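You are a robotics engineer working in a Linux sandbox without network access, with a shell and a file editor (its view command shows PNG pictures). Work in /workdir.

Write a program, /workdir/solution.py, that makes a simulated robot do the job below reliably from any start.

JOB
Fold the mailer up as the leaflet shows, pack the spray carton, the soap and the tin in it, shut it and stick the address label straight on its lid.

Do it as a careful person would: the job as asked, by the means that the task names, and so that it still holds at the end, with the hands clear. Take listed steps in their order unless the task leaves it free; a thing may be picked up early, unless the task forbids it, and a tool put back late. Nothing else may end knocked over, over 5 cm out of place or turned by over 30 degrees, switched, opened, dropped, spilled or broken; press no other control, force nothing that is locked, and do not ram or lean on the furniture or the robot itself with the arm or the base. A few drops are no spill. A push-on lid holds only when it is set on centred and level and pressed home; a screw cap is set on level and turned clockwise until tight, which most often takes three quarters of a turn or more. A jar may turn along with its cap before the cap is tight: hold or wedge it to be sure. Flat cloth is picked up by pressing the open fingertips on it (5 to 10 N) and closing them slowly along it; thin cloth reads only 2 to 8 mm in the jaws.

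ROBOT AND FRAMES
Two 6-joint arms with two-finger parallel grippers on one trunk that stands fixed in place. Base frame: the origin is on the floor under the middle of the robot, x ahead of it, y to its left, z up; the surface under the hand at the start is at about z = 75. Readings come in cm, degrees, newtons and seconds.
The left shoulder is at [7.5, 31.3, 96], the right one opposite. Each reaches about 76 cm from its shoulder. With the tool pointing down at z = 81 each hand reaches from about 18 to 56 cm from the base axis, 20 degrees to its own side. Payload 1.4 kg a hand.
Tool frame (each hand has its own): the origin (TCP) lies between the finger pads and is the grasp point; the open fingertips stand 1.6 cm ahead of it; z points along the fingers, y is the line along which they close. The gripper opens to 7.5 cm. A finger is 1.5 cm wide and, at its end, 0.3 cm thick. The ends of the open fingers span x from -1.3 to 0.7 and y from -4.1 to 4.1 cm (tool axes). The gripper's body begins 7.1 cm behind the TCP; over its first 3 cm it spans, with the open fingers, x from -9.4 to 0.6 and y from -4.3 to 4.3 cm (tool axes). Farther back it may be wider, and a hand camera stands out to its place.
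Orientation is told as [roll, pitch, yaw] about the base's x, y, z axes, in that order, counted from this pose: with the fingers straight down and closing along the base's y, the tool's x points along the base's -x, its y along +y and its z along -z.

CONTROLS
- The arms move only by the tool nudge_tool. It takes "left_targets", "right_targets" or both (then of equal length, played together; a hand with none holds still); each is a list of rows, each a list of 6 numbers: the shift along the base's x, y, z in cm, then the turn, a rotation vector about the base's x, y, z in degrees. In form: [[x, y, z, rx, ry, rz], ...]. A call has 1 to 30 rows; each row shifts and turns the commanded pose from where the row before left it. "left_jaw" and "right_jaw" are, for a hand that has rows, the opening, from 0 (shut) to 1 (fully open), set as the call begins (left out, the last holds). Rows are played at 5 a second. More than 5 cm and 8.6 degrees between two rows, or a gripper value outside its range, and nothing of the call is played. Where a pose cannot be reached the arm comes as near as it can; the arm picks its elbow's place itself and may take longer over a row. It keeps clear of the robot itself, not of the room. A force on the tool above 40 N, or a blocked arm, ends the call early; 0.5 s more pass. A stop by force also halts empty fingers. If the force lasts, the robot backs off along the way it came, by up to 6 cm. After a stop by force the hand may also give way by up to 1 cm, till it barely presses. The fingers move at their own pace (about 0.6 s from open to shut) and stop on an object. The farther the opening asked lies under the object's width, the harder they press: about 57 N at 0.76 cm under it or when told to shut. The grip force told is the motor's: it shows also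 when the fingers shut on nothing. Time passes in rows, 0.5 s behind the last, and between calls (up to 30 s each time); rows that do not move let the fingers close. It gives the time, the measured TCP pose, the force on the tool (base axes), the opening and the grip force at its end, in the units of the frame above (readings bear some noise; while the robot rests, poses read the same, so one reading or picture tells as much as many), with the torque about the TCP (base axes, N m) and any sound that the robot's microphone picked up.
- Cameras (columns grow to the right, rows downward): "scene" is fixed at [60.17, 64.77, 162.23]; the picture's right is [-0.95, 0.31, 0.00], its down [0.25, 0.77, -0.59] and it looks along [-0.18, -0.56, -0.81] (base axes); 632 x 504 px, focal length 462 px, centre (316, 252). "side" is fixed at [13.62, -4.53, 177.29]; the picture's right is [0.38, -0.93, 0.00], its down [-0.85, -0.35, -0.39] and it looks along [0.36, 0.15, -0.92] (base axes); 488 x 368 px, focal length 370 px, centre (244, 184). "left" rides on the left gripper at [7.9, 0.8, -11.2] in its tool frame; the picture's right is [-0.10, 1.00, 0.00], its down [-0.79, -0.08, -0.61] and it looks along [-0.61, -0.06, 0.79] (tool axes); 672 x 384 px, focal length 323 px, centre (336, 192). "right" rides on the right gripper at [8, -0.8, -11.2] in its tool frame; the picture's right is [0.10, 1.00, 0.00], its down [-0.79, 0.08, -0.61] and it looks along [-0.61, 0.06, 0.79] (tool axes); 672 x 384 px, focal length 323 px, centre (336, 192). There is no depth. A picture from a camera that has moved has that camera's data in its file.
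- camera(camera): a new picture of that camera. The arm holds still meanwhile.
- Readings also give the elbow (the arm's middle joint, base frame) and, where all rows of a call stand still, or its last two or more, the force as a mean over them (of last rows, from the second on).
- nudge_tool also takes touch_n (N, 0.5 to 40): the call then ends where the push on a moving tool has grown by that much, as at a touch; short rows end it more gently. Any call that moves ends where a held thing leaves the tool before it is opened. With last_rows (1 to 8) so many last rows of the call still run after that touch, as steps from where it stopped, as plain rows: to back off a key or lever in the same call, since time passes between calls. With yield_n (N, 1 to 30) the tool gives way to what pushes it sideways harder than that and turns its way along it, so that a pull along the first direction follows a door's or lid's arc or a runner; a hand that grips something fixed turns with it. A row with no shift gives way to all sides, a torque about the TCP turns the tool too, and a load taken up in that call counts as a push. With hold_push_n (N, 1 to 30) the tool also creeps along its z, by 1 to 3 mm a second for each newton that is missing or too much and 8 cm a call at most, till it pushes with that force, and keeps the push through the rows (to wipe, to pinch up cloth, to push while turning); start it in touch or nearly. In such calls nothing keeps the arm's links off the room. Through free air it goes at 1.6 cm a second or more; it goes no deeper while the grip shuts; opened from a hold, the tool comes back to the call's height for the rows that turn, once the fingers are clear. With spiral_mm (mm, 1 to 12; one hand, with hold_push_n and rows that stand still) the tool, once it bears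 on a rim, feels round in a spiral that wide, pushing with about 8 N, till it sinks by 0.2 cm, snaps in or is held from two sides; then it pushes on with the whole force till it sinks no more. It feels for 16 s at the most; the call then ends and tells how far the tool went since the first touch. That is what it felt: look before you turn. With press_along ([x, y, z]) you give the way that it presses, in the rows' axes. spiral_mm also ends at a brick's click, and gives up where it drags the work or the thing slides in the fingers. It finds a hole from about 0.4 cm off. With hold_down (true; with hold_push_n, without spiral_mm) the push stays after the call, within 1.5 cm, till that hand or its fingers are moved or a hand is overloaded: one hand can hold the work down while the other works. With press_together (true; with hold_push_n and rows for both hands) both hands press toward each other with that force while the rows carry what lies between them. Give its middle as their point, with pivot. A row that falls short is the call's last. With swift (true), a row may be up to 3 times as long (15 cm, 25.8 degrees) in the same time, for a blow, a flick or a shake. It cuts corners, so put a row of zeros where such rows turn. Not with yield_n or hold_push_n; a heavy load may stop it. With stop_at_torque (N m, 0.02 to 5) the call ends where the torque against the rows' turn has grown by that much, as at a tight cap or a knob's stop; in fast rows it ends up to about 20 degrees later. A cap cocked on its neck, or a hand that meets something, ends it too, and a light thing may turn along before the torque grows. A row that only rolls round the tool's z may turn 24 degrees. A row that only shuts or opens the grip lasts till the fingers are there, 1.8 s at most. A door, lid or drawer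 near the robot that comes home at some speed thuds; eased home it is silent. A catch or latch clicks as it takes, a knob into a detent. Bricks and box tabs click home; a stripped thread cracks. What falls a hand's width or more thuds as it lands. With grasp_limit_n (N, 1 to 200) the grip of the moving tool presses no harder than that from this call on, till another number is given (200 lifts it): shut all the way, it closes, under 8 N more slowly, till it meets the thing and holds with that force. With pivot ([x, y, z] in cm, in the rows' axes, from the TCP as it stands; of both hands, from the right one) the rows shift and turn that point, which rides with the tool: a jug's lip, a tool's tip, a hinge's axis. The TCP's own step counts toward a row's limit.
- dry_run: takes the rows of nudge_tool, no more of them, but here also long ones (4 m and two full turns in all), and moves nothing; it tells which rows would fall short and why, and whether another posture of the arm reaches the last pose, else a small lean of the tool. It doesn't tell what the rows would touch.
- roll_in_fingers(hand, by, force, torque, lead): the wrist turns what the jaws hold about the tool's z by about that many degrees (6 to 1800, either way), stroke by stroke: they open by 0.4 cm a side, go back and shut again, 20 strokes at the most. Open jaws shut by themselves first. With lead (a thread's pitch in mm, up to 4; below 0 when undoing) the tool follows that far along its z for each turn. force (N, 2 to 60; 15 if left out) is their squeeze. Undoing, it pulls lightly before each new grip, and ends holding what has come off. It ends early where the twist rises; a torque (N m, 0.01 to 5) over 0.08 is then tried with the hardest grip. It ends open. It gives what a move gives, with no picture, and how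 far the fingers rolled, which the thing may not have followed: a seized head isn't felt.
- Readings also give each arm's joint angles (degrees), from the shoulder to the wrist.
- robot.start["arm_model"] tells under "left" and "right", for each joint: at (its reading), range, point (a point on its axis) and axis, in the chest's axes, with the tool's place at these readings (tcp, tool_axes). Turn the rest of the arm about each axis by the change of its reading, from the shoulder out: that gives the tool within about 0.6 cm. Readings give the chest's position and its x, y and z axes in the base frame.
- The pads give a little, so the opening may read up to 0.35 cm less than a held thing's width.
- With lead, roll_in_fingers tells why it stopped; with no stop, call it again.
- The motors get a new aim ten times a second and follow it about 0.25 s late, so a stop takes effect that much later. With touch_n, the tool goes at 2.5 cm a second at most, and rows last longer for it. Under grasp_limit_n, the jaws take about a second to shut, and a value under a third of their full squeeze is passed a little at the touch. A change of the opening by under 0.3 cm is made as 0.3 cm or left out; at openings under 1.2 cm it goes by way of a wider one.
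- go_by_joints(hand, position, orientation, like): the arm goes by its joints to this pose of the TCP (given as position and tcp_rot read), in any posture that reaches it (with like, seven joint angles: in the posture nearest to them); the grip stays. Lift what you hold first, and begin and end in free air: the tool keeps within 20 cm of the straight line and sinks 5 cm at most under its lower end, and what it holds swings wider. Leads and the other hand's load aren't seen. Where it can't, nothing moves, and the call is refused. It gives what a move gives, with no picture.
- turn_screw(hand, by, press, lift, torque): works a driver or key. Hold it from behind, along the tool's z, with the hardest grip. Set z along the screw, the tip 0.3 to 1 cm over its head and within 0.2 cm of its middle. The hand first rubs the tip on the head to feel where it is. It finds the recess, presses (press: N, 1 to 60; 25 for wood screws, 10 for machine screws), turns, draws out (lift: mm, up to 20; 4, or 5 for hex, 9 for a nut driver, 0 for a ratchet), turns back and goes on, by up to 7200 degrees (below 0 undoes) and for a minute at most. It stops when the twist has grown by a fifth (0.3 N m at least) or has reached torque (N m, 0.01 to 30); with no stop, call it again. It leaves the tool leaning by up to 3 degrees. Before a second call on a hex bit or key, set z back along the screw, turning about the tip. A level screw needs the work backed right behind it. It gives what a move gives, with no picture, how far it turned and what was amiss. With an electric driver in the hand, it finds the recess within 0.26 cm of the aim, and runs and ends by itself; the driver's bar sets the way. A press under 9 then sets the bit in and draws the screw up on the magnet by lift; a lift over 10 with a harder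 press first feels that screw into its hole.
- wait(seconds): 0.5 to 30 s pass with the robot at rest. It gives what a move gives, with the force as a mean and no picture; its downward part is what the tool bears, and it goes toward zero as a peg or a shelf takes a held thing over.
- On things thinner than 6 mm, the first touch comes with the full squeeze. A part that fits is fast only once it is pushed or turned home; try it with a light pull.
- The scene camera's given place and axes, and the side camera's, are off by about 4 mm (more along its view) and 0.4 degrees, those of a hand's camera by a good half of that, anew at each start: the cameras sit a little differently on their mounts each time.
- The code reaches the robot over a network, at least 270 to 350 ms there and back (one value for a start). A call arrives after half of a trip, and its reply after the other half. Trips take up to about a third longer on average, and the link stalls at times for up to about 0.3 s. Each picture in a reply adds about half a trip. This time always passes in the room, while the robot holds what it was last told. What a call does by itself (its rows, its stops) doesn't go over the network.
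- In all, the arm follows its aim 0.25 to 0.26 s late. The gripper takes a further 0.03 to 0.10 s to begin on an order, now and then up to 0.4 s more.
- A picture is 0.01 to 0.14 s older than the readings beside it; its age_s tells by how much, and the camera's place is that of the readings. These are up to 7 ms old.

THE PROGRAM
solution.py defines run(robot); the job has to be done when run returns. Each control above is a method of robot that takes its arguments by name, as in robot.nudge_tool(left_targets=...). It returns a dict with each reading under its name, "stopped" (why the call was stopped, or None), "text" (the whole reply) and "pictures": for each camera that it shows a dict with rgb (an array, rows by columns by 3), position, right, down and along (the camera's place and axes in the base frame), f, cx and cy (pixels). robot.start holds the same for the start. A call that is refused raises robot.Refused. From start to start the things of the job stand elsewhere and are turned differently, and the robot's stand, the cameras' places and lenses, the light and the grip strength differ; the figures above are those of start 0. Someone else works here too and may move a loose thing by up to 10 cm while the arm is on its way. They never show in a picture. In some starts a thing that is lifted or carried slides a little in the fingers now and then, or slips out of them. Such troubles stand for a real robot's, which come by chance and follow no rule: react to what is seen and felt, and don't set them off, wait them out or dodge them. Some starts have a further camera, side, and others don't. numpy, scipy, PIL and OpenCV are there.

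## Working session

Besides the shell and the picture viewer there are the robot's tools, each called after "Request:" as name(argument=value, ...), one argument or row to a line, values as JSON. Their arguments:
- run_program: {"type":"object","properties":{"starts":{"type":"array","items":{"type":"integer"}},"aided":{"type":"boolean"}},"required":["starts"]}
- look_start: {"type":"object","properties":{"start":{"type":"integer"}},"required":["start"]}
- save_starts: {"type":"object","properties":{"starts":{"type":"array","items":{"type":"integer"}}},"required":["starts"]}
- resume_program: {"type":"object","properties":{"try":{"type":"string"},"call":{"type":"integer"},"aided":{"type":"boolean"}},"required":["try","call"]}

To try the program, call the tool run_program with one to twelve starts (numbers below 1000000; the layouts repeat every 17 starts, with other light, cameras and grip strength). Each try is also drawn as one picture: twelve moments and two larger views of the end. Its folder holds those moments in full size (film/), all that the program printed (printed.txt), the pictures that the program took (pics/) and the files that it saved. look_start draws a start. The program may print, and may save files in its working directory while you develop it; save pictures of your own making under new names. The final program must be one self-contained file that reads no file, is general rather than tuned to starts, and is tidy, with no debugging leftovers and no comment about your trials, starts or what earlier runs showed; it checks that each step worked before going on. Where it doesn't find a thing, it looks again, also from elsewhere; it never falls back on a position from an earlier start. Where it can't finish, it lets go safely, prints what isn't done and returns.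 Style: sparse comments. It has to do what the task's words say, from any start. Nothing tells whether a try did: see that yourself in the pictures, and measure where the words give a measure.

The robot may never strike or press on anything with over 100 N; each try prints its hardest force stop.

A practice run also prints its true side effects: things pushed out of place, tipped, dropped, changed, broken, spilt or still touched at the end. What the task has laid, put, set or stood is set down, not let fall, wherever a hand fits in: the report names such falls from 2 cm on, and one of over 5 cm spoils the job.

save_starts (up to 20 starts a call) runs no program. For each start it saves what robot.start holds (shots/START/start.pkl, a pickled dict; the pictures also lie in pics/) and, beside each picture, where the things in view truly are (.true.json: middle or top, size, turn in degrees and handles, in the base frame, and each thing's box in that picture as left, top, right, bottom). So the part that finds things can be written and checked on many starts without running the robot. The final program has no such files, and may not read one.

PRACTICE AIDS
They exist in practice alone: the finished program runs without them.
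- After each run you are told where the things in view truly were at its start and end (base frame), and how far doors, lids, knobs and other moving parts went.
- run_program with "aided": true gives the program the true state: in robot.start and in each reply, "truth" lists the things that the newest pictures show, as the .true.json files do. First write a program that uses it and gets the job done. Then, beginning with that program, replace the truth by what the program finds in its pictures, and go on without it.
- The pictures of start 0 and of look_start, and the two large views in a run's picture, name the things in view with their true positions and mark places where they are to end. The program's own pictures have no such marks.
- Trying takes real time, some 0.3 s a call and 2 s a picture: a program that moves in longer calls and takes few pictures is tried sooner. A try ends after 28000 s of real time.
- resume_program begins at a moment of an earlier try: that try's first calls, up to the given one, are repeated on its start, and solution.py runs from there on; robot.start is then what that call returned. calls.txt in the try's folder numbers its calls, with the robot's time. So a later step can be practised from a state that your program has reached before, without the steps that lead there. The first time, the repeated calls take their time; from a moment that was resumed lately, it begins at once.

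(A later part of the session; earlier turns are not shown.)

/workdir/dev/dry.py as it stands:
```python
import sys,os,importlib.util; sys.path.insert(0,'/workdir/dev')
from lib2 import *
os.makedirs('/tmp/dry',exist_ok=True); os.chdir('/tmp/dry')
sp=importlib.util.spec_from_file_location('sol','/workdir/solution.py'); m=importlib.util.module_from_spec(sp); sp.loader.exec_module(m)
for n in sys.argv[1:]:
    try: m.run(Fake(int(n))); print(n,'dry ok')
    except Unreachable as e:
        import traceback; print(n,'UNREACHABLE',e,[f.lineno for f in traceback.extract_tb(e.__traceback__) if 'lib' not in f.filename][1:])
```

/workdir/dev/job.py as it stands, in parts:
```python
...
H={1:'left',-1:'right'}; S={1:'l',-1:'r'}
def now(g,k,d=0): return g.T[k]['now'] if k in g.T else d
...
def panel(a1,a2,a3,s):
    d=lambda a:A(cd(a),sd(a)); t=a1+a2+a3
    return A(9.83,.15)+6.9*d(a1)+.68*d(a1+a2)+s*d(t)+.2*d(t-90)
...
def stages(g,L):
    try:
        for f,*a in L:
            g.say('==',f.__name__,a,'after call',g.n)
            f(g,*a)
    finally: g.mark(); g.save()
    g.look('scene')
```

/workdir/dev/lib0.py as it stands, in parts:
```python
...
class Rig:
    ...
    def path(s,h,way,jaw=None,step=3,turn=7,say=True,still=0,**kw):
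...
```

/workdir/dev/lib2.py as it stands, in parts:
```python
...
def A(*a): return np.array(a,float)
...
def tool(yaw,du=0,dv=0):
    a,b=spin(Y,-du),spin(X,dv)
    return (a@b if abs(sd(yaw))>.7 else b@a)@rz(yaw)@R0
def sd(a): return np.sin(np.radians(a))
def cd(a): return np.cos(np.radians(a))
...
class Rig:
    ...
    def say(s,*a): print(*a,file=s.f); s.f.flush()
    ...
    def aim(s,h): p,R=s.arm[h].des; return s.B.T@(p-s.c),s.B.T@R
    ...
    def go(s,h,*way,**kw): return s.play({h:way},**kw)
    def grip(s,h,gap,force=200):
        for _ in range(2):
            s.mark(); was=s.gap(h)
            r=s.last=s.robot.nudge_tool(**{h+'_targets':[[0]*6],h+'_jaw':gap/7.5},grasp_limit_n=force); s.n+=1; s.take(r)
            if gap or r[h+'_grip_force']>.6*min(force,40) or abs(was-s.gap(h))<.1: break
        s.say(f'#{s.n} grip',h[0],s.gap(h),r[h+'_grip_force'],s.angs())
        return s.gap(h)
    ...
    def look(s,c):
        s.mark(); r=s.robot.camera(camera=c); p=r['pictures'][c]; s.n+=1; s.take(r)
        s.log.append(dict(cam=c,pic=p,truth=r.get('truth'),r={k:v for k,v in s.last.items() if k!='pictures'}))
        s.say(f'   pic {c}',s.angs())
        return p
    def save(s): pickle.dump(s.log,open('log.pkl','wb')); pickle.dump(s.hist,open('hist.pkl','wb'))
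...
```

Request:
resume_program(
  try="055_start3",
  call=129,
  aided=true,
)

```text
start 3: the program ran to its end; ended at 316 s after 13 calls; force stops 0; side effects: order box right inner is still touched; order box left front ear is still touched; order box left back ear is still touched; picture: runs/056_start3/film.png
truly, at the start (base frame, cm): mailer middle [40.2, 9.3, 75.1], turned -89.0 degrees; spray carton middle [42.0, 47.9, 75.9], turned -149.0 degrees; mailer inside top [40.6, 9.3, 75.3], turned -89.0 degrees; soap middle [31.4, -19.2, 75.8], turned 57.0 degrees; tin middle [29.3, 31.5, 75.8], turned 24.0 degrees; address label middle [54.8, -23.6, 82.5], turned -67.0 degrees; mailer left front ear middle [30.9, 21.1, 75.1], turned to -0.0 degrees (shut 90.0, open 0.0); mailer right front ear middle [31.5, -2.9, 75.1], turned to -0.0 degrees (shut 90.0, open 0.0); mailer left outer wall middle [39.9, 22.6, 75.1], turned to -0.0 degrees (shut 90.0, open 0.0); mailer left wall top middle [39.8, 26.3, 75.1], turned to 0.0 degrees (shut 90.0, open 0.0); mailer left inner wall middle [39.7, 30.1, 75.1], turned to 0.0 degrees (shut 90.0, open 0.0); mailer front wall middle [31.1, 9.1, 75.1], turned to 0.0 degrees (shut 90.0, open 0.0); mailer right wall top middle [40.6, -7.8, 75.1], turned to 0.0 degrees (shut 90.0, open 0.0); mailer right outer wall middle [40.5, -4.0, 75.1], turned to -0.0 degrees (shut 90.0, open 0.0); mailer right inner wall middle [40.6, -11.5, 75.1], turned to 0.0 degrees (shut 90.0, open 0.0); mailer left back ear middle [48.9, 21.5, 75.1], turned to 0.0 degrees (shut 90.0, open 0.0)
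truly, at the end (base frame, cm): mailer middle [38.2, 5.9, 75.1], turned -84.0 degrees; spray carton middle [42.0, 47.9, 75.9], turned -149.0 degrees; mailer inside top [38.6, 6.0, 75.3], turned -84.0 degrees; soap middle [31.4, -19.2, 75.8], turned 57.0 degrees; tin middle [29.3, 31.5, 75.8], turned 24.0 degrees; address label middle [54.8, -23.6, 82.5], turned -67.0 degrees; mailer right outer wall middle [39.3, -3.9, 78.6], turned to 88.6 degrees (shut 90.0, open 0.0); mailer right inner wall middle [39.1, -2.1, 79.2], turned to 95.1 degrees (shut 90.0, open 0.0); mailer right wall top middle [39.3, -3.7, 82.2], turned to 63.7 degrees (shut 90.0, open 0.0); mailer right front ear middle [36.2, -3.8, 78.4], turned to 89.5 degrees (shut 90.0, open 0.0); mailer left front ear middle [34.2, 14.6, 78.4], turned to 101.1 degrees (shut 90.0, open 0.0); mailer left back ear middle [40.6, 15.9, 78.7], turned to 86.2 degrees (shut 90.0, open 0.0); mailer back wall middle [44.1, 6.6, 78.6], turned to 85.0 degrees (shut 90.0, open 0.0); mailer front wall middle [32.7, 5.3, 78.6], turned to 91.2 degrees (shut 90.0, open 0.0); mailer left lid wing middle [43.7, 17.9, 87.5], turned to 0.1 degrees (shut 90.0, open 0.0); mailer lid middle [44.9, 6.7, 87.5], turned to -0.2 degrees (shut 90.0, open 0.0)
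truly, parts that move: mailer left front ear turns from 90 (shut) to 0 (open) degrees: -0 at the start, -0 to 101.2 on the way, 101.1 at the end; mailer right front ear turns from 90 (shut) to 0 (open) degrees: -0 at the start, -0 to 90.4 on the way, 89.5 at the end; mailer left outer wall turns from 90 (shut) to 0 (open) degrees: -0 at the start, -0 to -0 on the way, -0 at the end; mailer left wall top turns from 90 (shut) to 0 (open) degrees: 0 at the start, 0 to 0 on the way, 0 at the end; mailer left inner wall turns from 90 (shut) to 0 (open) degrees: 0 at the start, 0 to 0 on the way, 0 at the end; mailer front wall turns from 90 (shut) to 0 (open) degrees: 0 at the start, 0 to 91.2 on the way, 91.2 at the end; mailer right wall top turns from 90 (shut) to 0 (open) degrees: 0 at the start, 0 to 76.8 on the way, 63.7 at the end; mailer right outer wall turns from 90 (shut) to 0 (open) degrees: -0 at the start, -0 to 90 on the way, 88.6 at the end
```

```bash
cd /workdir; cat $(ls -dt /workdir/runs/*|head -1)/o.txt
```

```text
== test [] after call 129
#130 grip r 0.93 6.5 @=(38.2, 5.9, 75.1, 6, 0) bwa=85 fwa=91 lbea=86 lfea=101 liwa=20 lwto=1 rbea=90 rfea=90 riwa=111 rlwi=1 rowa=90 rwto=69
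      [90.0, 69.3, 110.7] [9.19 0.29] 6.5 [0.7, -0.7, 21.3]
#131 grip r 0.93 7.1 
      [90.0, 69.3, 110.7] [9.19 0.29] 7.1 [-0.1, 0.4, 22.9]
#132 grip r 0.87 35.6 
      [90.0, 69.2, 110.8] [9.19 0.29] 35.6 [-0.5, 0.2, 22.8]
#133 grip r 0.87 35.5 
#134 r [ 3.  -9.2  1.8] e [-0.1  0.5  0.9] F [-4 -2 13] g 0.87 | 
      [90.0, 69.1, 110.9] [9.19 0.29] 35.3 [0.1, -0.8, 20.6]
#135 r [ 3.  -9.2  1.8] e [-0.2  0.6  0.6] F [-5 -3 20] g 0.87 | 
      [90.0, 69.1, 111.0] [9.21 0.29] 34.7 [0.4, -0.6, 20.8]
#136 r [ 3.  -9.2  1.8] e [-0.8  0.3 -0.2] F [-4 -2 27] g 0.87 | 
      [90.0, 69.1, 110.9] [9.19 0.29] 35.3 [-0.3, -0.9, 21.3]
   pic right 
#138 r [ 3.  -9.2  2.6] e [0.1 0.6 0.3] F [ 0 -1 -2] g 0.87 | @=(38.2, 6.0, 75.1, 6, 0)
      [90.0, 69.0, 111.0] [9.2  0.29] 35.2 [-1.4, 0.0, 23.1]
#139 grip r 2.96 0.2 riwa=102 rowa=89 rwto=66
      [89.3, 66.5, 102.1] [7.83 0.48] 0.2 [-0.4, 0.6, 23.2]
#140 grip r 4.96 0.2 @=(38.2, 5.9, 75.1, 6, 0) riwa=95 rwto=64
      [88.6, 63.8, 95.2] [6.73 0.89] 0.2 [-0.3, 0.4, 23.5]
   pic right 
      [88.6, 63.7, 95.2] [6.72 0.9 ] 0.2 [-0.3, 0.4, 23.5]
   pic scene 
```

```bash
cd /workdir; cat > solution.py <<'E'
import sys; sys.path.insert(0,'/workdir/dev')
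from job import *
def test(g,sg=-1):
    h=H[sg]; o=H[-sg]
    def P(u,z,du,F=0): return A(u,sg*9.2,z),tool(0,du),-F*Z
    def show():
        a=[now(g,'r'+k) for k in('owa','wto','iwa')]; g.say('     ',a,panel(*a,7)-.2*A(cd(sum(a)-90),sd(sum(a)-90)),g.last[h+'_grip_force'],g.last['left_wrist_force'])
    p,R=g.aim(o); g.go(o,p,p+3*Z,(A(-.4,5,9),tool(90,0,-62)),jaw=7.5); show(); g.look(o)
    g.go(o,(A(-.4,2,8.5),tool(90,0,-62))); g.look(o)
    g.grip(h,1.3); show(); g.look(o)
    g.grip(h,2); show(); g.look(o)
    g.grip(h,0,30); show(); g.look(o)
def run(robot):
    g=Rig(robot,56,131)
    stages(g,[(test,)])
E
AT=39.4,7.3 python3 dev/dry.py 3 2>&1| tail -3
```

```text
  L 161 l 13 finger+:fwa[1-8] finger+:lfea[1-8] finger-:lbea[1-8] finger-:li[1-10] finger-:llwi[1-13]
3 UNREACHABLE left [37.59  7.85 83.5 ] z[ 0.09 -0.88 -0.47] q[  7.76  33.91 135.96 -13.95  30.95 116.  ] [15, 161, 9]
```

Request:
resume_program(
  try="056_start3",
  call=131,
  aided=true,
)

```text
start 3: the program crashed; ended at 307 s after 2 calls; force stops 0; side effects: order box right side is still touched; order box right inner is still touched; order box right roll is still touched; picture: runs/057_start3/film.png
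truly, at the start (base frame, cm): mailer middle [40.2, 9.3, 75.1], turned -89.0 degrees; spray carton middle [42.0, 47.9, 75.9], turned -149.0 degrees; mailer inside top [40.6, 9.3, 75.3], turned -89.0 degrees; soap middle [31.4, -19.2, 75.8], turned 57.0 degrees; tin middle [29.3, 31.5, 75.8], turned 24.0 degrees; address label middle [54.8, -23.6, 82.5], turned -67.0 degrees; mailer left front ear middle [30.9, 21.1, 75.1], turned to -0.0 degrees (shut 90.0, open 0.0); mailer right front ear middle [31.5, -2.9, 75.1], turned to -0.0 degrees (shut 90.0, open 0.0); mailer left outer wall middle [39.9, 22.6, 75.1], turned to -0.0 degrees (shut 90.0, open 0.0); mailer left wall top middle [39.8, 26.3, 75.1], turned to 0.0 degrees (shut 90.0, open 0.0); mailer left inner wall middle [39.7, 30.1, 75.1], turned to 0.0 degrees (shut 90.0, open 0.0); mailer front wall middle [31.1, 9.1, 75.1], turned to 0.0 degrees (shut 90.0, open 0.0); mailer right wall top middle [40.6, -7.8, 75.1], turned to 0.0 degrees (shut 90.0, open 0.0); mailer right outer wall middle [40.5, -4.0, 75.1], turned to -0.0 degrees (shut 90.0, open 0.0); mailer right inner wall middle [40.6, -11.5, 75.1], turned to 0.0 degrees (shut 90.0, open 0.0); mailer left back ear middle [48.9, 21.5, 75.1], turned to 0.0 degrees (shut 90.0, open 0.0)
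truly, at the end (base frame, cm): mailer middle [38.2, 6.0, 75.1], turned -84.0 degrees; spray carton middle [42.0, 47.9, 75.9], turned -149.0 degrees; mailer inside top [38.6, 6.0, 75.3], turned -84.0 degrees; soap middle [31.4, -19.2, 75.8], turned 57.0 degrees; tin middle [29.3, 31.5, 75.8], turned 24.0 degrees; address label middle [54.8, -23.6, 82.5], turned -67.0 degrees; mailer right back ear middle [42.8, -3.1, 78.8], turned to 89.6 degrees (shut 90.0, open 0.0); mailer right outer wall middle [39.3, -3.8, 78.6], turned to 90.0 degrees (shut 90.0, open 0.0); mailer right inner wall middle [39.2, -3.2, 78.9], turned to 111.1 degrees (shut 90.0, open 0.0); mailer right wall top middle [39.3, -3.5, 82.2], turned to 68.9 degrees (shut 90.0, open 0.0); mailer right front ear middle [36.2, -3.8, 78.4], turned to 89.6 degrees (shut 90.0, open 0.0); mailer left front ear middle [34.1, 14.5, 78.4], turned to 103.3 degrees (shut 90.0, open 0.0); mailer left back ear middle [40.8, 15.9, 78.8], turned to 86.4 degrees (shut 90.0, open 0.0); mailer left lid wing middle [44.3, 18.0, 87.4], turned to 0.1 degrees (shut 90.0, open 0.0); mailer back wall middle [44.3, 6.6, 78.6], turned to 82.2 degrees (shut 90.0, open 0.0); mailer right lid wing middle [46.7, -4.4, 87.4], turned to 1.1 degrees (shut 90.0, open 0.0)
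truly, parts that move: mailer left front ear turns from 90 (shut) to 0 (open) degrees: -0 at the start, -0 to 103.3 on the way, 103.3 at the end; mailer right front ear turns from 90 (shut) to 0 (open) degrees: -0 at the start, -0 to 89.6 on the way, 89.6 at the end; mailer left outer wall turns from 90 (shut) to 0 (open) degrees: -0 at the start, -0 to -0 on the way, -0 at the end; mailer left wall top turns from 90 (shut) to 0 (open) degrees: 0 at the start, 0 to 0 on the way, 0 at the end; mailer left inner wall turns from 90 (shut) to 0 (open) degrees: 0 at the start, 0 to 0 on the way, 0 at the end; mailer front wall turns from 90 (shut) to 0 (open) degrees: 0 at the start, 0 to 91.2 on the way, 91.2 at the end; mailer right wall top turns from 90 (shut) to 0 (open) degrees: 0 at the start, 0 to 69.5 on the way, 68.9 at the end; mailer right outer wall turns from 90 (shut) to 0 (open) degrees: -0 at the start, -0 to 90 on the way, 90 at the end
Traceback (most recent call last):
  File "solution.py", line 15, in run
    stages(g,[(test,)])
    ~~~~~~^^^^^^^^^^^^^
  File "/workdir/dev/job.py", line 161, in stages
    f(g,*a)
    ~^^^^^^
  File "solution.py", line 9, in test
    g.go(o,(A(-.4,2,8.5),tool(90,0,-62))); g.look(o)
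    ~~~~^^^^^^^^^^^^^^^^^^^^^^^^^^^^^^^^^
  File "/workdir/dev/lib2.py", line 132, in go
    def go(s,h,*way,**kw): return s.play({h:way},**kw)
                                  ~~~~~~^^^^^^^^^^^^^^
  File "/workdir/dev/lib2.py", line 109, in play
    rows={h:[arms[h].row(*P[min(j,len(P)-1)]) for j in range(n)] for h,P in plans.items()}
             ~~~~~~~~~~~^^^^^^^^^^^^^^^^^^^^^
  File "/workdir/dev/lib2.py", line 59, in row
    if e>.15 or q[2]<36: raise Unreachable(f'{s.h} {p} z{R[:,2]} q{q}')
                         ^^^^^^^^^^^^^^^^^^^^^^^^^^^^^^^^^^^^^^^^^^^^^^
lib2.Unreachable: left [37.59  7.85 83.5 ] z[ 0.09 -0.88 -0.47] q[  7.76  33.91 135.96 -13.95  30.95 116.  ]
```

```bash
cd /workdir; cat $(ls -dt /workdir/runs/*|head -1)/o.txt; python3 dev/mont.py last 2 1.1 left
```

```text
== test [] after call 131
#132 l [-0.4  5.   9. ] e [0.1 0.  0.2] F [-1  0  2] g 7.51 | @=(38.2, 6.0, 75.1, 6, 0) bwa=82 fwa=91 lbea=86 lfea=103 liwa=20 lwto=1 rbea=90 rfea=90 riwa=111 rlwi=1 rowa=90 rwto=69
      [90.0, 68.9, 111.1] [9.2  0.29] 6.7 [-0.6, -0.2, 2.5]
   pic left 
/workdir/runs/057_start3 1
```

View /tmp/m.png

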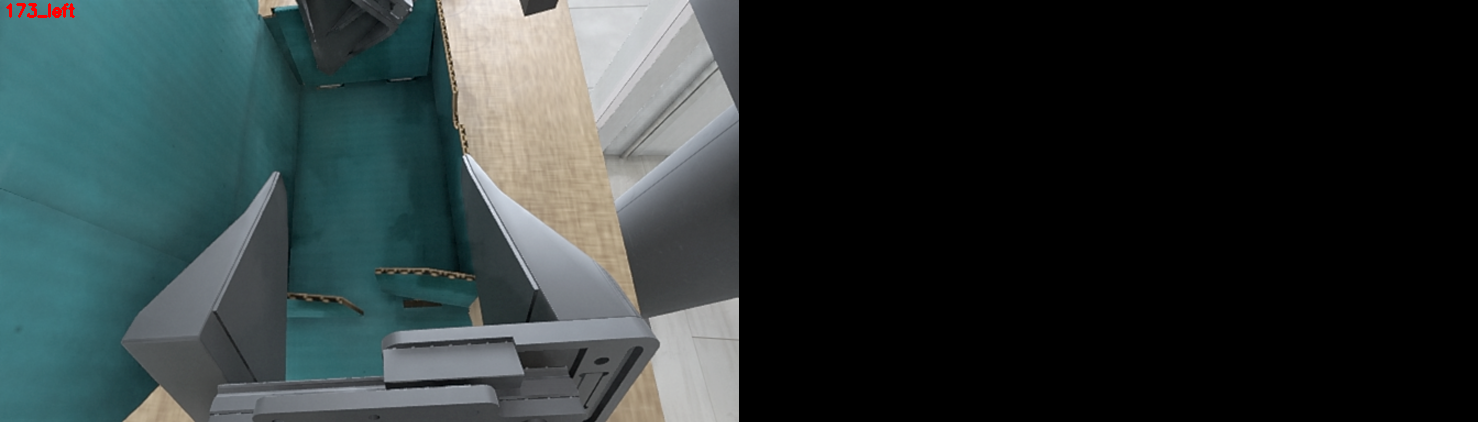

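```bash
cd /workdir; python3 -c "
from PIL import Image
im=Image.open('runs/057_start3/pics/173_left.png').crop((235,0,425,105)).resize((1330,735),Image.BICUBIC).point(lambda x:min(255,int(x*1.8))); im.save('/tmp/m.png')"; cat runs/057_start3/pics/173_left.json | head -c 600; python3 - <<'E'
import pickle
L=pickle.load(open('/workdir/runs/057_start3/log.pkl','rb'))
for t in L[0]['truth']:
    if 'right' in t['name'] and ('inner' in t['name'] or 'top' in t['name']) or t['name'] in('mailer','mailer inside'): print(t)
print(L[0]['r'].keys())
E
```

```text
{"position": [36.13, 18.27, 97.16], "right": [-0.9959, -0.063, -0.0645], "down": [-0.0325, 0.918, -0.3952], "along": [0.0841, -0.3915, -0.9164], "f": 322.9, "cx": 336.0, "cy": 192.0, "age_s": 0.05}{'name': 'mailer', 'centre': [38.2, 6.0, 75.1], 'size': [19.6, 11.3, 0.3], 'yaw': -84.0, 'tilt': 0, 'foot_top_z': [75.0, 75.3]}
{'name': 'mailer inside', 'top': [38.6, 6.0, 75.3], 'size': [15.2, 8.6], 'yaw': -84.0}
{'name': 'mailer right inner wall', 'centre': [39.2, -3.2, 78.9], 'handles': [[39.2, -3.2, 76.3]], 'moves': 'turns', 'axis': [-0.99, -0.11, 0.0], 'pivot': [39.2, -3.2, 82.3], 'now': 111.1, 'shut_open': [90.0, 0.0]}
{'name': 'mailer right wall top', 'centre': [39.3, -3.5, 82.2], 'moves': 'turns', 'axis': [-0.99, -0.11, 0.0], 'pivot': [39.3, -3.8, 82.0], 'now': 68.9, 'shut_open': [90.0, 0.0]}
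dict_keys(['stopped', 'text', 't', 'left_position', 'left_tcp_rot', 'left_wrist_force', 'left_moment', 'left_finger_gap', 'left_grip_force', 'left_joint angles', 'left_elbow', 'right_position', 'right_tcp_rot', 'right_wrist_force', 'right_moment', 'right_finger_gap', 'right_grip_force', 'right_joint angles', 'right_elbow', "left joints allow a turn about the tool's z of", 'chest position', 'chest axes', 'truth'])
```

View /tmp/m.png

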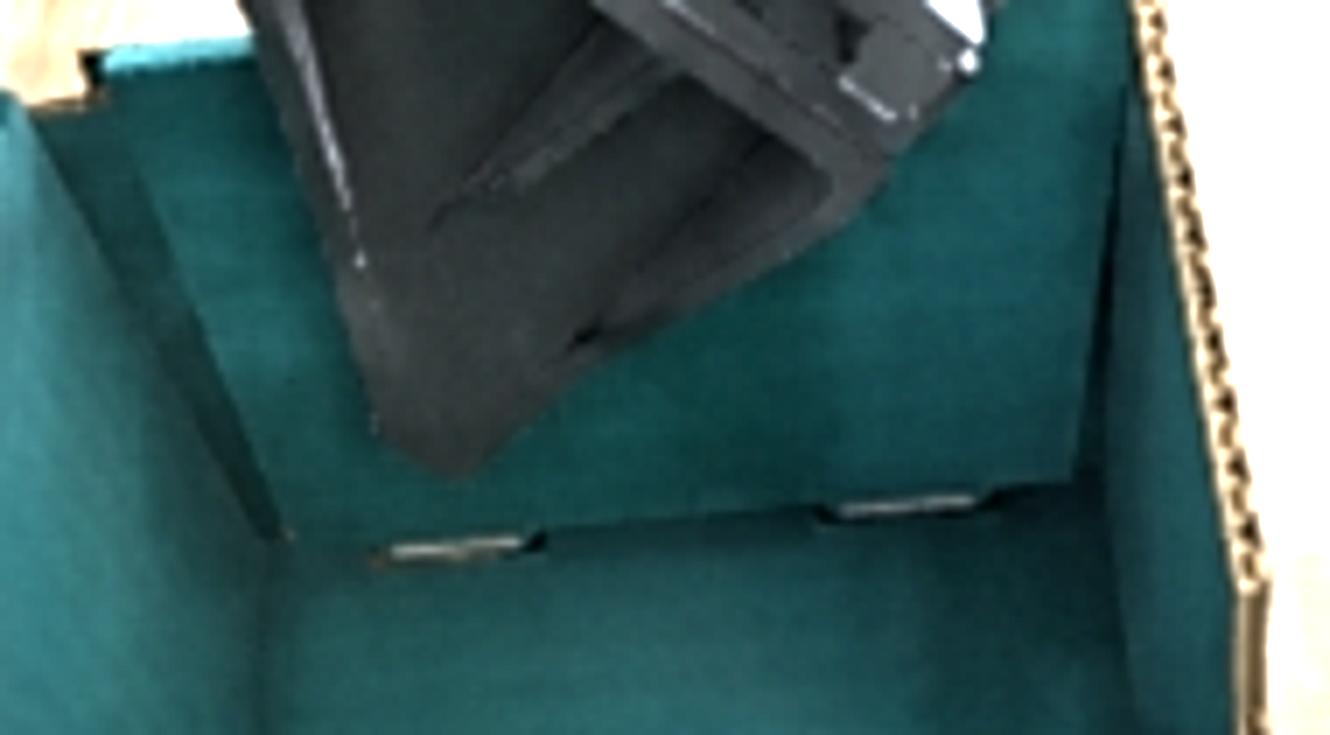

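```bash
cd /workdir; cat > solution.py <<'E'
import sys; sys.path.insert(0,'/workdir/dev')
from job import *
def test(g,sg=-1):
    h=H[sg]
    def P(u,z,du,F=0): return A(u,sg*9.2,z),tool(0,du),-F*Z
    def show():
        a=[now(g,'r'+k) for k in('owa','wto','iwa')]; g.say('     ',a,panel(*a,7)-.2*A(cd(sum(a)-90),sd(sum(a)-90)),g.last[h+'_grip_force'],g.last['left_wrist_force'])
    for z,F in ((1.8,4),(1.8,10),(1.8,17),(1.8,24)):
        g.go(h,P(3,z,46,F),still=1,step=.5); show()
    g.grip(h,1.25); show()
    g.go(h,P(3,2.6,46)); show()
    g.grip(h,3); show(); g.grip(h,5); show()
def run(robot):
    g=Rig(robot,56,131)
    stages(g,[(test,)])
E
AT=39.4,7.3 python3 dev/dry.py 3 2>&1| tail -1
```

```text
3 dry ok
```

Request:
resume_program(
  try="056_start3",
  call=131,
  aided=true,
)

```text
start 3: the program ran to its end; ended at 316 s after 9 calls; force stops 0; side effects: order box right inner is still touched; order box left front ear is still touched; order box left back ear is still touched; picture: runs/058_start3/film.png
truly, at the start (base frame, cm): mailer middle [40.2, 9.3, 75.1], turned -89.0 degrees; spray carton middle [42.0, 47.9, 75.9], turned -149.0 degrees; mailer inside top [40.6, 9.3, 75.3], turned -89.0 degrees; soap middle [31.4, -19.2, 75.8], turned 57.0 degrees; tin middle [29.3, 31.5, 75.8], turned 24.0 degrees; address label middle [54.8, -23.6, 82.5], turned -67.0 degrees; mailer left front ear middle [30.9, 21.1, 75.1], turned to -0.0 degrees (shut 90.0, open 0.0); mailer right front ear middle [31.5, -2.9, 75.1], turned to -0.0 degrees (shut 90.0, open 0.0); mailer left outer wall middle [39.9, 22.6, 75.1], turned to -0.0 degrees (shut 90.0, open 0.0); mailer left wall top middle [39.8, 26.3, 75.1], turned to 0.0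 degrees (shut 90.0, open 0.0); mailer left inner wall middle [39.7, 30.1, 75.1], turned to 0.0 degrees (shut 90.0, open 0.0); mailer front wall middle [31.1, 9.1, 75.1], turned to 0.0 degrees (shut 90.0, open 0.0); mailer right wall top middle [40.6, -7.8, 75.1], turned to 0.0 degrees (shut 90.0, open 0.0); mailer right outer wall middle [40.5, -4.0, 75.1], turned to -0.0 degrees (shut 90.0, open 0.0); mailer right inner wall middle [40.6, -11.5, 75.1], turned to 0.0 degrees (shut 90.0, open 0.0); mailer left back ear middle [48.9, 21.5, 75.1], turned to 0.0 degrees (shut 90.0, open 0.0)
truly, at the end (base frame, cm): mailer middle [38.2, 5.9, 75.1], turned -84.0 degrees; spray carton middle [42.0, 47.9, 75.9], turned -149.0 degrees; mailer inside top [38.6, 6.0, 75.3], turned -84.0 degrees; soap middle [31.4, -19.2, 75.8], turned 57.0 degrees; tin middle [29.3, 31.5, 75.8], turned 24.0 degrees; address label middle [54.8, -23.6, 82.5], turned -67.0 degrees; mailer right outer wall middle [39.3, -3.9, 78.6], turned to 88.6 degrees (shut 90.0, open 0.0); mailer right inner wall middle [39.1, -2.1, 79.2], turned to 95.9 degrees (shut 90.0, open 0.0); mailer right wall top middle [39.3, -3.7, 82.2], turned to 63.7 degrees (shut 90.0, open 0.0); mailer right front ear middle [36.2, -3.8, 78.4], turned to 89.5 degrees (shut 90.0, open 0.0); mailer left front ear middle [34.2, 14.6, 78.4], turned to 101.1 degrees (shut 90.0, open 0.0); mailer left back ear middle [40.6, 15.9, 78.7], turned to 86.3 degrees (shut 90.0, open 0.0); mailer back wall middle [44.1, 6.6, 78.6], turned to 85.0 degrees (shut 90.0, open 0.0); mailer front wall middle [32.7, 5.3, 78.6], turned to 91.2 degrees (shut 90.0, open 0.0); mailer left lid wing middle [43.7, 17.9, 87.5], turned to 0.1 degrees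 (shut 90.0, open 0.0); mailer lid middle [44.9, 6.7, 87.5], turned to -0.2 degrees (shut 90.0, open 0.0)
truly, parts that move: mailer left front ear turns from 90 (shut) to 0 (open) degrees: -0 at the start, -0 to 101.2 on the way, 101.1 at the end; mailer right front ear turns from 90 (shut) to 0 (open) degrees: -0 at the start, -0 to 89.6 on the way, 89.5 at the end; mailer left outer wall turns from 90 (shut) to 0 (open) degrees: -0 at the start, -0 to -0 on the way, -0 at the end; mailer left wall top turns from 90 (shut) to 0 (open) degrees: 0 at the start, 0 to 0 on the way, 0 at the end; mailer left inner wall turns from 90 (shut) to 0 (open) degrees: 0 at the start, 0 to 0 on the way, 0 at the end; mailer front wall turns from 90 (shut) to 0 (open) degrees: 0 at the start, 0 to 91.2 on the way, 91.2 at the end; mailer right wall top turns from 90 (shut) to 0 (open) degrees: 0 at the start, 0 to 70.2 on the way, 63.7 at the end; mailer right outer wall turns from 90 (shut) to 0 (open) degrees: -0 at the start, -0 to 90 on the way, 88.6 at the end
```

```bash
cd /workdir; cat $(ls -dt /workdir/runs/*|head -1)/o.txt
```

```text
== test [] after call 131
#132 r [ 3.  -9.2  1.8] e [-0.   0.5  0.9] F [-1  0 13] g 0.93 | @=(38.2, 5.9, 75.1, 6, 0) bwa=85 fwa=91 lbea=86 lfea=101 liwa=20 lwto=1 rbea=90 rfea=90 riwa=111 rlwi=1 rowa=90 rwto=69
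      [90.0, 69.3, 110.7] [9.19 0.29] 6.3 [-0.3, -1.2, 21.1]
#133 r [ 3.  -9.2  1.8] e [-0.2  0.6  0.7] F [-3 -2 19] g 0.93 | 
      [90.0, 69.3, 110.7] [9.19 0.29] 6.9 [0.5, 0.1, 22.1]
#134 r [ 3.  -9.2  1.8] e [-0.5  0.5  0.3] F [-3 -1 26] g 0.93 | riwa=110 rwto=70
      [90.0, 69.7, 110.3] [9.19 0.29] 6.9 [0.4, -0.5, 20.5]
#135 r [ 3.  -9.2  1.8] e [-0.9  0.3 -0.3] F [-2  0 29] g 0.93 | 
      [89.9, 70.2, 109.8] [9.19 0.28] 5.9 [0.6, -0.7, 21.3]
#136 grip r 1.22 0.0 riwa=109
      [89.8, 69.7, 109.2] [9.06 0.29] 0.0 [0.5, -0.9, 21.9]
#137 r [ 3.  -9.2  2.6] e [0.1 0.6 0.3] F [-2 -1 -1] g 1.22 | riwa=110 rwto=69
      [89.9, 69.2, 109.6] [9.05 0.29] 0.4 [-1.1, 0.7, 22.6]
#138 grip r 3.02 0.7 riwa=102 rowa=89 rwto=67
      [89.3, 66.8, 102.4] [7.9  0.47] 0.7 [-1.1, -0.3, 21.9]
#139 grip r 5.05 0.1 riwa=96 rwto=64
      [88.6, 63.7, 96.0] [6.81 0.86] 0.1 [-0.2, -0.1, 22.1]
   pic scene 
```

```bash
cd /workdir; cat > solution.py <<'E'
import sys; sys.path.insert(0,'/workdir/dev')
from job import *
def test(g,sg=-1):
    h=H[sg]; o=H[-sg]
    def P(u,z,du,F=0): return A(u,sg*9.2,z),tool(0,du),-F*Z
    def show():
        a=[now(g,'r'+k) for k in('owa','wto','iwa')]; g.say('     ',a,panel(*a,7)-.2*A(cd(sum(a)-90),sd(sum(a)-90)),now(g,'fwa'),now(g,'bwa'),g.last[h+'_grip_force'],g.last['left_wrist_force'])
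    g.go(h,P(3,2.8,46)); p,R=g.aim(o)
    for k in range(1,6):
        g.go(o,(p-.3*k*X,R,A(-k,0,-22)),still=1); show()
        if now(g,'fwa')<89.3: break
    g.grip(h,0,6); show()
    for z,F in ((2.2,0),(1.8,4),(1.8,12),(1.8,20)):
        g.go(h,P(3,z,46,F),still=1,step=.5); show()
    g.go(h,P(3,2.6,46)); show()
    g.grip(h,3); show(); g.grip(h,5); show()
def run(robot):
    g=Rig(robot,55,129)
    stages(g,[(test,)])
E
AT=39.4,7.3 python3 dev/dry.py 3 2>&1| tail -1
```

```text
3 dry ok
```

Request:
resume_program(
  try="055_start3",
  call=129,
  aided=true,
)

```text
start 3: the program ran to its end; ended at 320 s after 14 calls; force stops 0; side effects: order box left front ear is still touched; picture: runs/059_start3/film.png
truly, at the start (base frame, cm): mailer middle [40.2, 9.3, 75.1], turned -89.0 degrees; spray carton middle [42.0, 47.9, 75.9], turned -149.0 degrees; mailer inside top [40.6, 9.3, 75.3], turned -89.0 degrees; soap middle [31.4, -19.2, 75.8], turned 57.0 degrees; tin middle [29.3, 31.5, 75.8], turned 24.0 degrees; address label middle [54.8, -23.6, 82.5], turned -67.0 degrees; mailer left front ear middle [30.9, 21.1, 75.1], turned to -0.0 degrees (shut 90.0, open 0.0); mailer right front ear middle [31.5, -2.9, 75.1], turned to -0.0 degrees (shut 90.0, open 0.0); mailer left outer wall middle [39.9, 22.6, 75.1], turned to -0.0 degrees (shut 90.0, open 0.0); mailer left wall top middle [39.8, 26.3, 75.1], turned to 0.0 degrees (shut 90.0, open 0.0); mailer left inner wall middle [39.7, 30.1, 75.1], turned to 0.0 degrees (shut 90.0, open 0.0); mailer front wall middle [31.1, 9.1, 75.1], turned to 0.0 degrees (shut 90.0, open 0.0); mailer right wall top middle [40.6, -7.8, 75.1], turned to 0.0 degrees (shut 90.0, open 0.0);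 mailer right outer wall middle [40.5, -4.0, 75.1], turned to -0.0 degrees (shut 90.0, open 0.0); mailer right inner wall middle [40.6, -11.5, 75.1], turned to 0.0 degrees (shut 90.0, open 0.0); mailer left back ear middle [48.9, 21.5, 75.1], turned to 0.0 degrees (shut 90.0, open 0.0)
truly, at the end (base frame, cm): mailer middle [38.2, 5.9, 75.2], turned -84.0 degrees; spray carton middle [42.0, 47.9, 75.9], turned -149.0 degrees; mailer inside top [38.6, 6.0, 75.3], turned -84.0 degrees; soap middle [31.4, -19.2, 75.8], turned 57.0 degrees; tin middle [29.3, 31.5, 75.8], turned 24.0 degrees; address label middle [54.8, -23.6, 82.5], turned -67.0 degrees; mailer right outer wall middle [39.3, -3.8, 78.6], turned to 89.8 degrees (shut 90.0, open 0.0); mailer right inner wall middle [39.2, -3.1, 78.9], turned to 107.3 degrees (shut 90.0, open 0.0); mailer right wall top middle [39.2, -3.5, 82.2], turned to 71.8 degrees (shut 90.0, open 0.0); mailer right front ear middle [35.7, -3.9, 78.8], turned to 89.5 degrees (shut 90.0, open 0.0); mailer left front ear middle [33.6, 14.5, 78.7], turned to 101.4 degrees (shut 90.0, open 0.0); mailer left back ear middle [40.7, 16.1, 78.8], turned to 81.5 degrees (shut 90.0, open 0.0); mailer front wall middle [32.1, 5.3, 78.5], turned to 82.8 degrees (shut 90.0, open 0.0); mailer back wall middle [44.2, 6.6, 78.6], turned to 82.4 degrees (shut 90.0, open 0.0); mailer right lid wing middle [46.6, -4.4, 87.5], turned to 1.1 degrees (shut 90.0, open 0.0); mailer left lid wing middle [44.1, 17.9, 87.4], turned to 0.1 degrees (shut 90.0, open 0.0)
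truly, parts that move: mailer left front ear turns from 90 (shut) to 0 (open) degrees: -0 at the start, -0 to 101.4 on the way, 101.4 at the end; mailer right front ear turns from 90 (shut) to 0 (open) degrees: -0 at the start, -0 to 89.6 on the way, 89.5 at the end; mailer left outer wall turns from 90 (shut) to 0 (open) degrees: -0 at the start, -0 to -0 on the way, -0 at the end; mailer left wall top turns from 90 (shut) to 0 (open) degrees: 0 at the start, 0 to 0 on the way, 0 at the end; mailer left inner wall turns from 90 (shut) to 0 (open) degrees: 0 at the start, 0 to 0 on the way, 0 at the end; mailer front wall turns from 90 (shut) to 0 (open) degrees: 0 at the start, 0 to 91.2 on the way, 82.8 at the end; mailer right wall top turns from 90 (shut) to 0 (open) degrees: 0 at the start, 0 to 72.6 on the way, 71.8 at the end; mailer right outer wall turns from 90 (shut) to 0 (open) degrees: -0 at the start, -0 to 90 on the way, 89.8 at the end
```

```bash
cd /workdir; cat $(ls -dt /workdir/runs/*|head -1)/o.txt
```

```text
== test [] after call 129
#130 r [ 3.  -9.2  2.8] e [0.  0.6 0.1] F [ 2  2 -4] g 1.3 | @=(38.2, 5.9, 75.2, 6, 0) bwa=85 fwa=91 lbea=86 lfea=101 liwa=20 lwto=1 rbea=90 rfea=90 riwa=107 rlwi=1 rowa=90 rwto=70
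#131 l [-0.8  4.   6.2] e [ 0.8  0.5 -0.6] F [ 4  0 20] g 6.61 | lbea=84
      [89.8, 69.5, 106.8] [8.74 0.31] 91.2 84.9 1.3 [4.0, 0.4, 20.2]
#132 l [-1.1  4.   6.2] e [ 1.1  0.6 -0.7] F [ 4  1 20] g 6.58 | bwa=84 lbea=82 lfea=99
      [89.8, 69.5, 106.8] [8.74 0.31] 91.2 83.5 0.7 [4.2, 1.5, 20.1]
#133 l [-1.4  4.   6.2] e [ 1.2  0.6 -0.6] F [ 8 -1 21] g 6.58 | bwa=82 fwa=90 lfea=100 rwto=69
      [89.8, 69.4, 107.0] [8.75 0.31] 89.6 82.1 0.6 [7.6, -0.2, 20.6]
#134 l [-1.7  4.   6.2] e [ 0.7  0.6 -0.5] F [ 5  0 23] g 6.58 | fwa=84
      [89.7, 69.4, 106.9] [8.74 0.31] 83.6 82.0 0.8 [4.6, 0.7, 22.9]
#135 grip r 0.84 48.6 riwa=111
      [90.0, 69.2, 110.8] [9.19 0.29] 83.6 82.0 48.6 [4.9, 0.9, 23.3]
#136 r [ 3.  -9.2  2.2] e [0.  0.5 0.6] F [-5 -3  7] g 0.9 | @=(38.2, 5.9, 75.1, 6, 0) fwa=83 lfea=101
      [90.0, 69.2, 110.8] [9.19 0.29] 83.3 82.1 9.3 [4.3, 0.2, 22.9]
#137 r [ 3.  -9.2  1.8] e [-0.   0.5  0.9] F [-4  0 14] g 0.9 | 
      [90.0, 69.2, 110.8] [9.19 0.29] 83.1 82.1 9.6 [5.6, 0.5, 24.2]
#138 r [ 3.  -9.2  1.8] e [-0.2  0.5  0.6] F [-3 -1 20] g 0.9 | riwa=110 rwto=70
      [90.0, 70.0, 110.1] [9.2  0.28] 83.0 82.2 9.8 [4.1, 0.4, 24.6]
#139 r [ 3.  -9.2  1.8] e [-0.8  0.3 -0.2] F [-4  1 26] g 0.9 | riwa=108 rwto=72
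      [90.0, 72.0, 108.1] [9.2  0.26] 82.9 82.4 9.1 [3.9, 0.1, 23.4]
#140 r [ 3.  -9.2  2.6] e [0.  0.6 0.4] F [2 3 0] g 0.9 | @=(38.2, 5.9, 75.2, 6, 0) rwto=73
      [90.0, 72.6, 107.5] [9.19 0.25] 82.9 82.5 9.1 [5.4, 1.1, 24.0]
#141 grip r 3.02 0.0 riwa=107 rwto=72
      [89.9, 71.8, 107.3] [9.07 0.26] 82.8 82.5 0.0 [5.1, 1.2, 23.1]
#142 grip r 5.02 0.0 
      [89.9, 71.8, 107.3] [9.07 0.26] 82.8 82.4 0.0 [4.5, 0.0, 22.7]
   pic scene 
```

```bash
cd /workdir; cat > solution.py <<'E'
import sys; sys.path.insert(0,'/workdir/dev')
from job import *
def test(g,sg=-1):
    h=H[sg]; o=H[-sg]
    def P(u,z,du,F=0): return A(u,sg*9.2,z),tool(0,du),-F*Z
    def show():
        a=[now(g,'r'+k) for k in('owa','wto','iwa')]; g.say('     ',a,panel(*a,7)-.2*A(cd(sum(a)-90),sd(sum(a)-90)),now(g,'fwa'),now(g,'bwa'),g.last[h+'_grip_force'],g.last['left_wrist_force'])
    p,R=g.aim(o); p[0]=-.6; g.go(o,(p,R,A(-2,0,-22))); show()
    g.go(h,P(3,2.2,46),P(3,2.2,46,20),still=1); show()
    for G in (6.2,5.8,5.4,5,4.6,4.2): g.grip(o,G); show()
    g.go(h,P(3,2.2,46,30),still=1); show()
    g.go(h,P(3,3.5,46)); show(); g.look(o)
def run(robot):
    g=Rig(robot,59,141)
    stages(g,[(test,)])
E
AT=39.4,7.3 python3 dev/dry.py 3 2>&1| tail -1
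```

```text
3 dry ok
```

Request:
resume_program(
  try="059_start3",
  call=141,
  aided=true,
)

```text
start 3: the program ran to its end; ended at 337 s after 12 calls; force stops 0; side effects: order box left front ear is still touched; picture: runs/060_start3/film.png
truly, at the start (base frame, cm): mailer middle [40.2, 9.3, 75.1], turned -89.0 degrees; spray carton middle [42.0, 47.9, 75.9], turned -149.0 degrees; mailer inside top [40.6, 9.3, 75.3], turned -89.0 degrees; soap middle [31.4, -19.2, 75.8], turned 57.0 degrees; tin middle [29.3, 31.5, 75.8], turned 24.0 degrees; address label middle [54.8, -23.6, 82.5], turned -67.0 degrees; mailer left front ear middle [30.9, 21.1, 75.1], turned to -0.0 degrees (shut 90.0, open 0.0); mailer right front ear middle [31.5, -2.9, 75.1], turned to -0.0 degrees (shut 90.0, open 0.0); mailer left outer wall middle [39.9, 22.6, 75.1], turned to -0.0 degrees (shut 90.0, open 0.0); mailer left wall top middle [39.8, 26.3, 75.1], turned to 0.0 degrees (shut 90.0, open 0.0); mailer left inner wall middle [39.7, 30.1, 75.1], turned to 0.0 degrees (shut 90.0, open 0.0); mailer front wall middle [31.1, 9.1, 75.1], turned to 0.0 degrees (shut 90.0, open 0.0); mailer right wall top middle [40.6, -7.8, 75.1], turned to 0.0 degrees (shut 90.0, open 0.0); mailer right outer wall middle [40.5, -4.0, 75.1], turned to -0.0 degrees (shut 90.0, open 0.0); mailer right inner wall middle [40.6, -11.5, 75.1], turned to 0.0 degrees (shut 90.0, open 0.0); mailer left back ear middle [48.9, 21.5, 75.1], turned to 0.0 degrees (shut 90.0, open 0.0)
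truly, at the end (base frame, cm): mailer middle [38.2, 5.9, 75.1], turned -84.0 degrees; spray carton middle [42.0, 47.9, 75.9], turned -149.0 degrees; mailer inside top [38.6, 6.0, 75.3], turned -84.0 degrees; soap middle [31.4, -19.2, 75.8], turned 57.0 degrees; tin middle [29.3, 31.5, 75.8], turned 24.0 degrees; address label middle [54.8, -23.6, 82.5], turned -67.0 degrees; mailer right outer wall middle [39.3, -3.8, 78.6], turned to 90.0 degrees (shut 90.0, open 0.0); mailer right inner wall middle [39.2, -3.1, 78.7], turned to 91.3 degrees (shut 90.0, open 0.0); mailer right wall top middle [39.2, -3.5, 82.1], turned to 88.2 degrees (shut 90.0, open 0.0); mailer right front ear middle [36.2, -3.8, 78.4], turned to 89.8 degrees (shut 90.0, open 0.0); mailer left front ear middle [34.1, 14.5, 78.4], turned to 101.1 degrees (shut 90.0, open 0.0); mailer left back ear middle [40.4, 15.8, 78.6], turned to 88.1 degrees (shut 90.0, open 0.0); mailer front wall middle [32.6, 5.3, 78.6], turned to 91.1 degrees (shut 90.0, open 0.0); mailer back wall middle [44.0, 6.6, 78.6], turned to 86.5 degrees (shut 90.0, open 0.0); mailer right lid wing middle [45.7, -4.6, 87.5], turned to 1.1 degrees (shut 90.0, open 0.0); mailer lid middle [44.5, 6.6, 87.5], turned to 0.0 degrees (shut 90.0, open 0.0)
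truly, parts that move: mailer left front ear turns from 90 (shut) to 0 (open) degrees: -0 at the start, -0 to 103.1 on the way, 101.1 at the end; mailer right front ear turns from 90 (shut) to 0 (open) degrees: -0 at the start, -0 to 89.8 on the way, 89.8 at the end; mailer left outer wall turns from 90 (shut) to 0 (open) degrees: -0 at the start, -0 to -0 on the way, -0 at the end; mailer left wall top turns from 90 (shut) to 0 (open) degrees: 0 at the start, 0 to 0 on the way, 0 at the end; mailer left inner wall turns from 90 (shut) to 0 (open) degrees: 0 at the start, 0 to 0 on the way, 0 at the end; mailer front wall turns from 90 (shut) to 0 (open) degrees: 0 at the start, 0 to 91.2 on the way, 91.1 at the end; mailer right wall top turns from 90 (shut) to 0 (open) degrees: 0 at the start, 0 to 89 on the way, 88.2 at the end; mailer right outer wall turns from 90 (shut) to 0 (open) degrees: -0 at the start, -0 to 90.2 on the way, 90 at the end
```

```bash
cd /workdir; cat $(ls -dt /workdir/runs/*|head -1)/o.txt
```

```text
== test [] after call 141
#142 l [-0.6  4.   6.2] e [-0.2  0.5 -0.8] F [-4 -1 26] g 6.55 | @=(38.2, 5.9, 75.1, 6, 0) bwa=82 fwa=86 lbea=87 lfea=103 liwa=20 lwto=1 rbea=90 rfea=90 riwa=107 rlwi=1 rowa=90 rwto=72
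      [89.9, 71.7, 107.4] [9.07 0.27] 86.0 82.4 0.1 [-3.6, -1.0, 26.4]
   !! 143 ['heard: click, click']
#143 r [ 3.  -9.2  2.2] e [-0.8  0.6 -0.3] F [ 1  0 24] g 3.02 | bwa=83 lbea=88 riwa=99 rwto=80
      [90.0, 79.9, 99.4] [9.08 0.17] 85.7 82.7 0.3 [-2.2, -2.3, 25.8]
#144 grip l 6.15 0.0 fwa=88 rwto=81
      [90.1, 81.4, 98.9] [9.19 0.15] 87.8 83.1 0.0 [-0.8, -2.2, 25.2]
#145 grip l 5.77 0.1 bwa=84 fwa=90 lfea=102 riwa=95 rwto=85
      [90.2, 85.1, 95.2] [9.19 0.11] 89.5 83.6 0.1 [-0.8, -2.3, 25.7]
#146 grip l 5.31 0.2 fwa=91 riwa=91 rwto=89
      [90.2, 89.0, 91.4] [9.2  0.06] 91.1 83.9 0.4 [1.0, -1.1, 24.2]
#147 grip l 4.99 0.1 bwa=86
      [90.2, 89.0, 91.4] [9.2  0.06] 91.1 86.4 0.1 [1.0, -1.9, 25.1]
#148 grip l 4.58 0.0 lfea=101
      [90.2, 89.0, 91.3] [9.19 0.06] 91.1 86.5 0.1 [1.5, -2.0, 24.6]
#149 grip l 4.18 0.1 
      [90.2, 89.0, 91.3] [9.19 0.06] 91.1 86.5 0.0 [2.1, -2.4, 26.1]
#150 r [ 3.  -9.2  2.2] e [-1.3  0.7 -1.2] F [ 2  1 31] g 3.02 | 
      [90.2, 89.0, 91.3] [9.19 0.06] 91.1 86.5 0.1 [1.2, -1.8, 24.6]
#151 r [ 3.  -9.2  3.5] e [-0.1  0.1 -0.1] F [ 0  0 -3] g 3.02 | 
      [90.0, 88.7, 91.3] [9.15 0.07] 91.1 86.5 0.1 [1.0, -1.8, 25.1]
   pic left rwto=88
   pic scene 
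```

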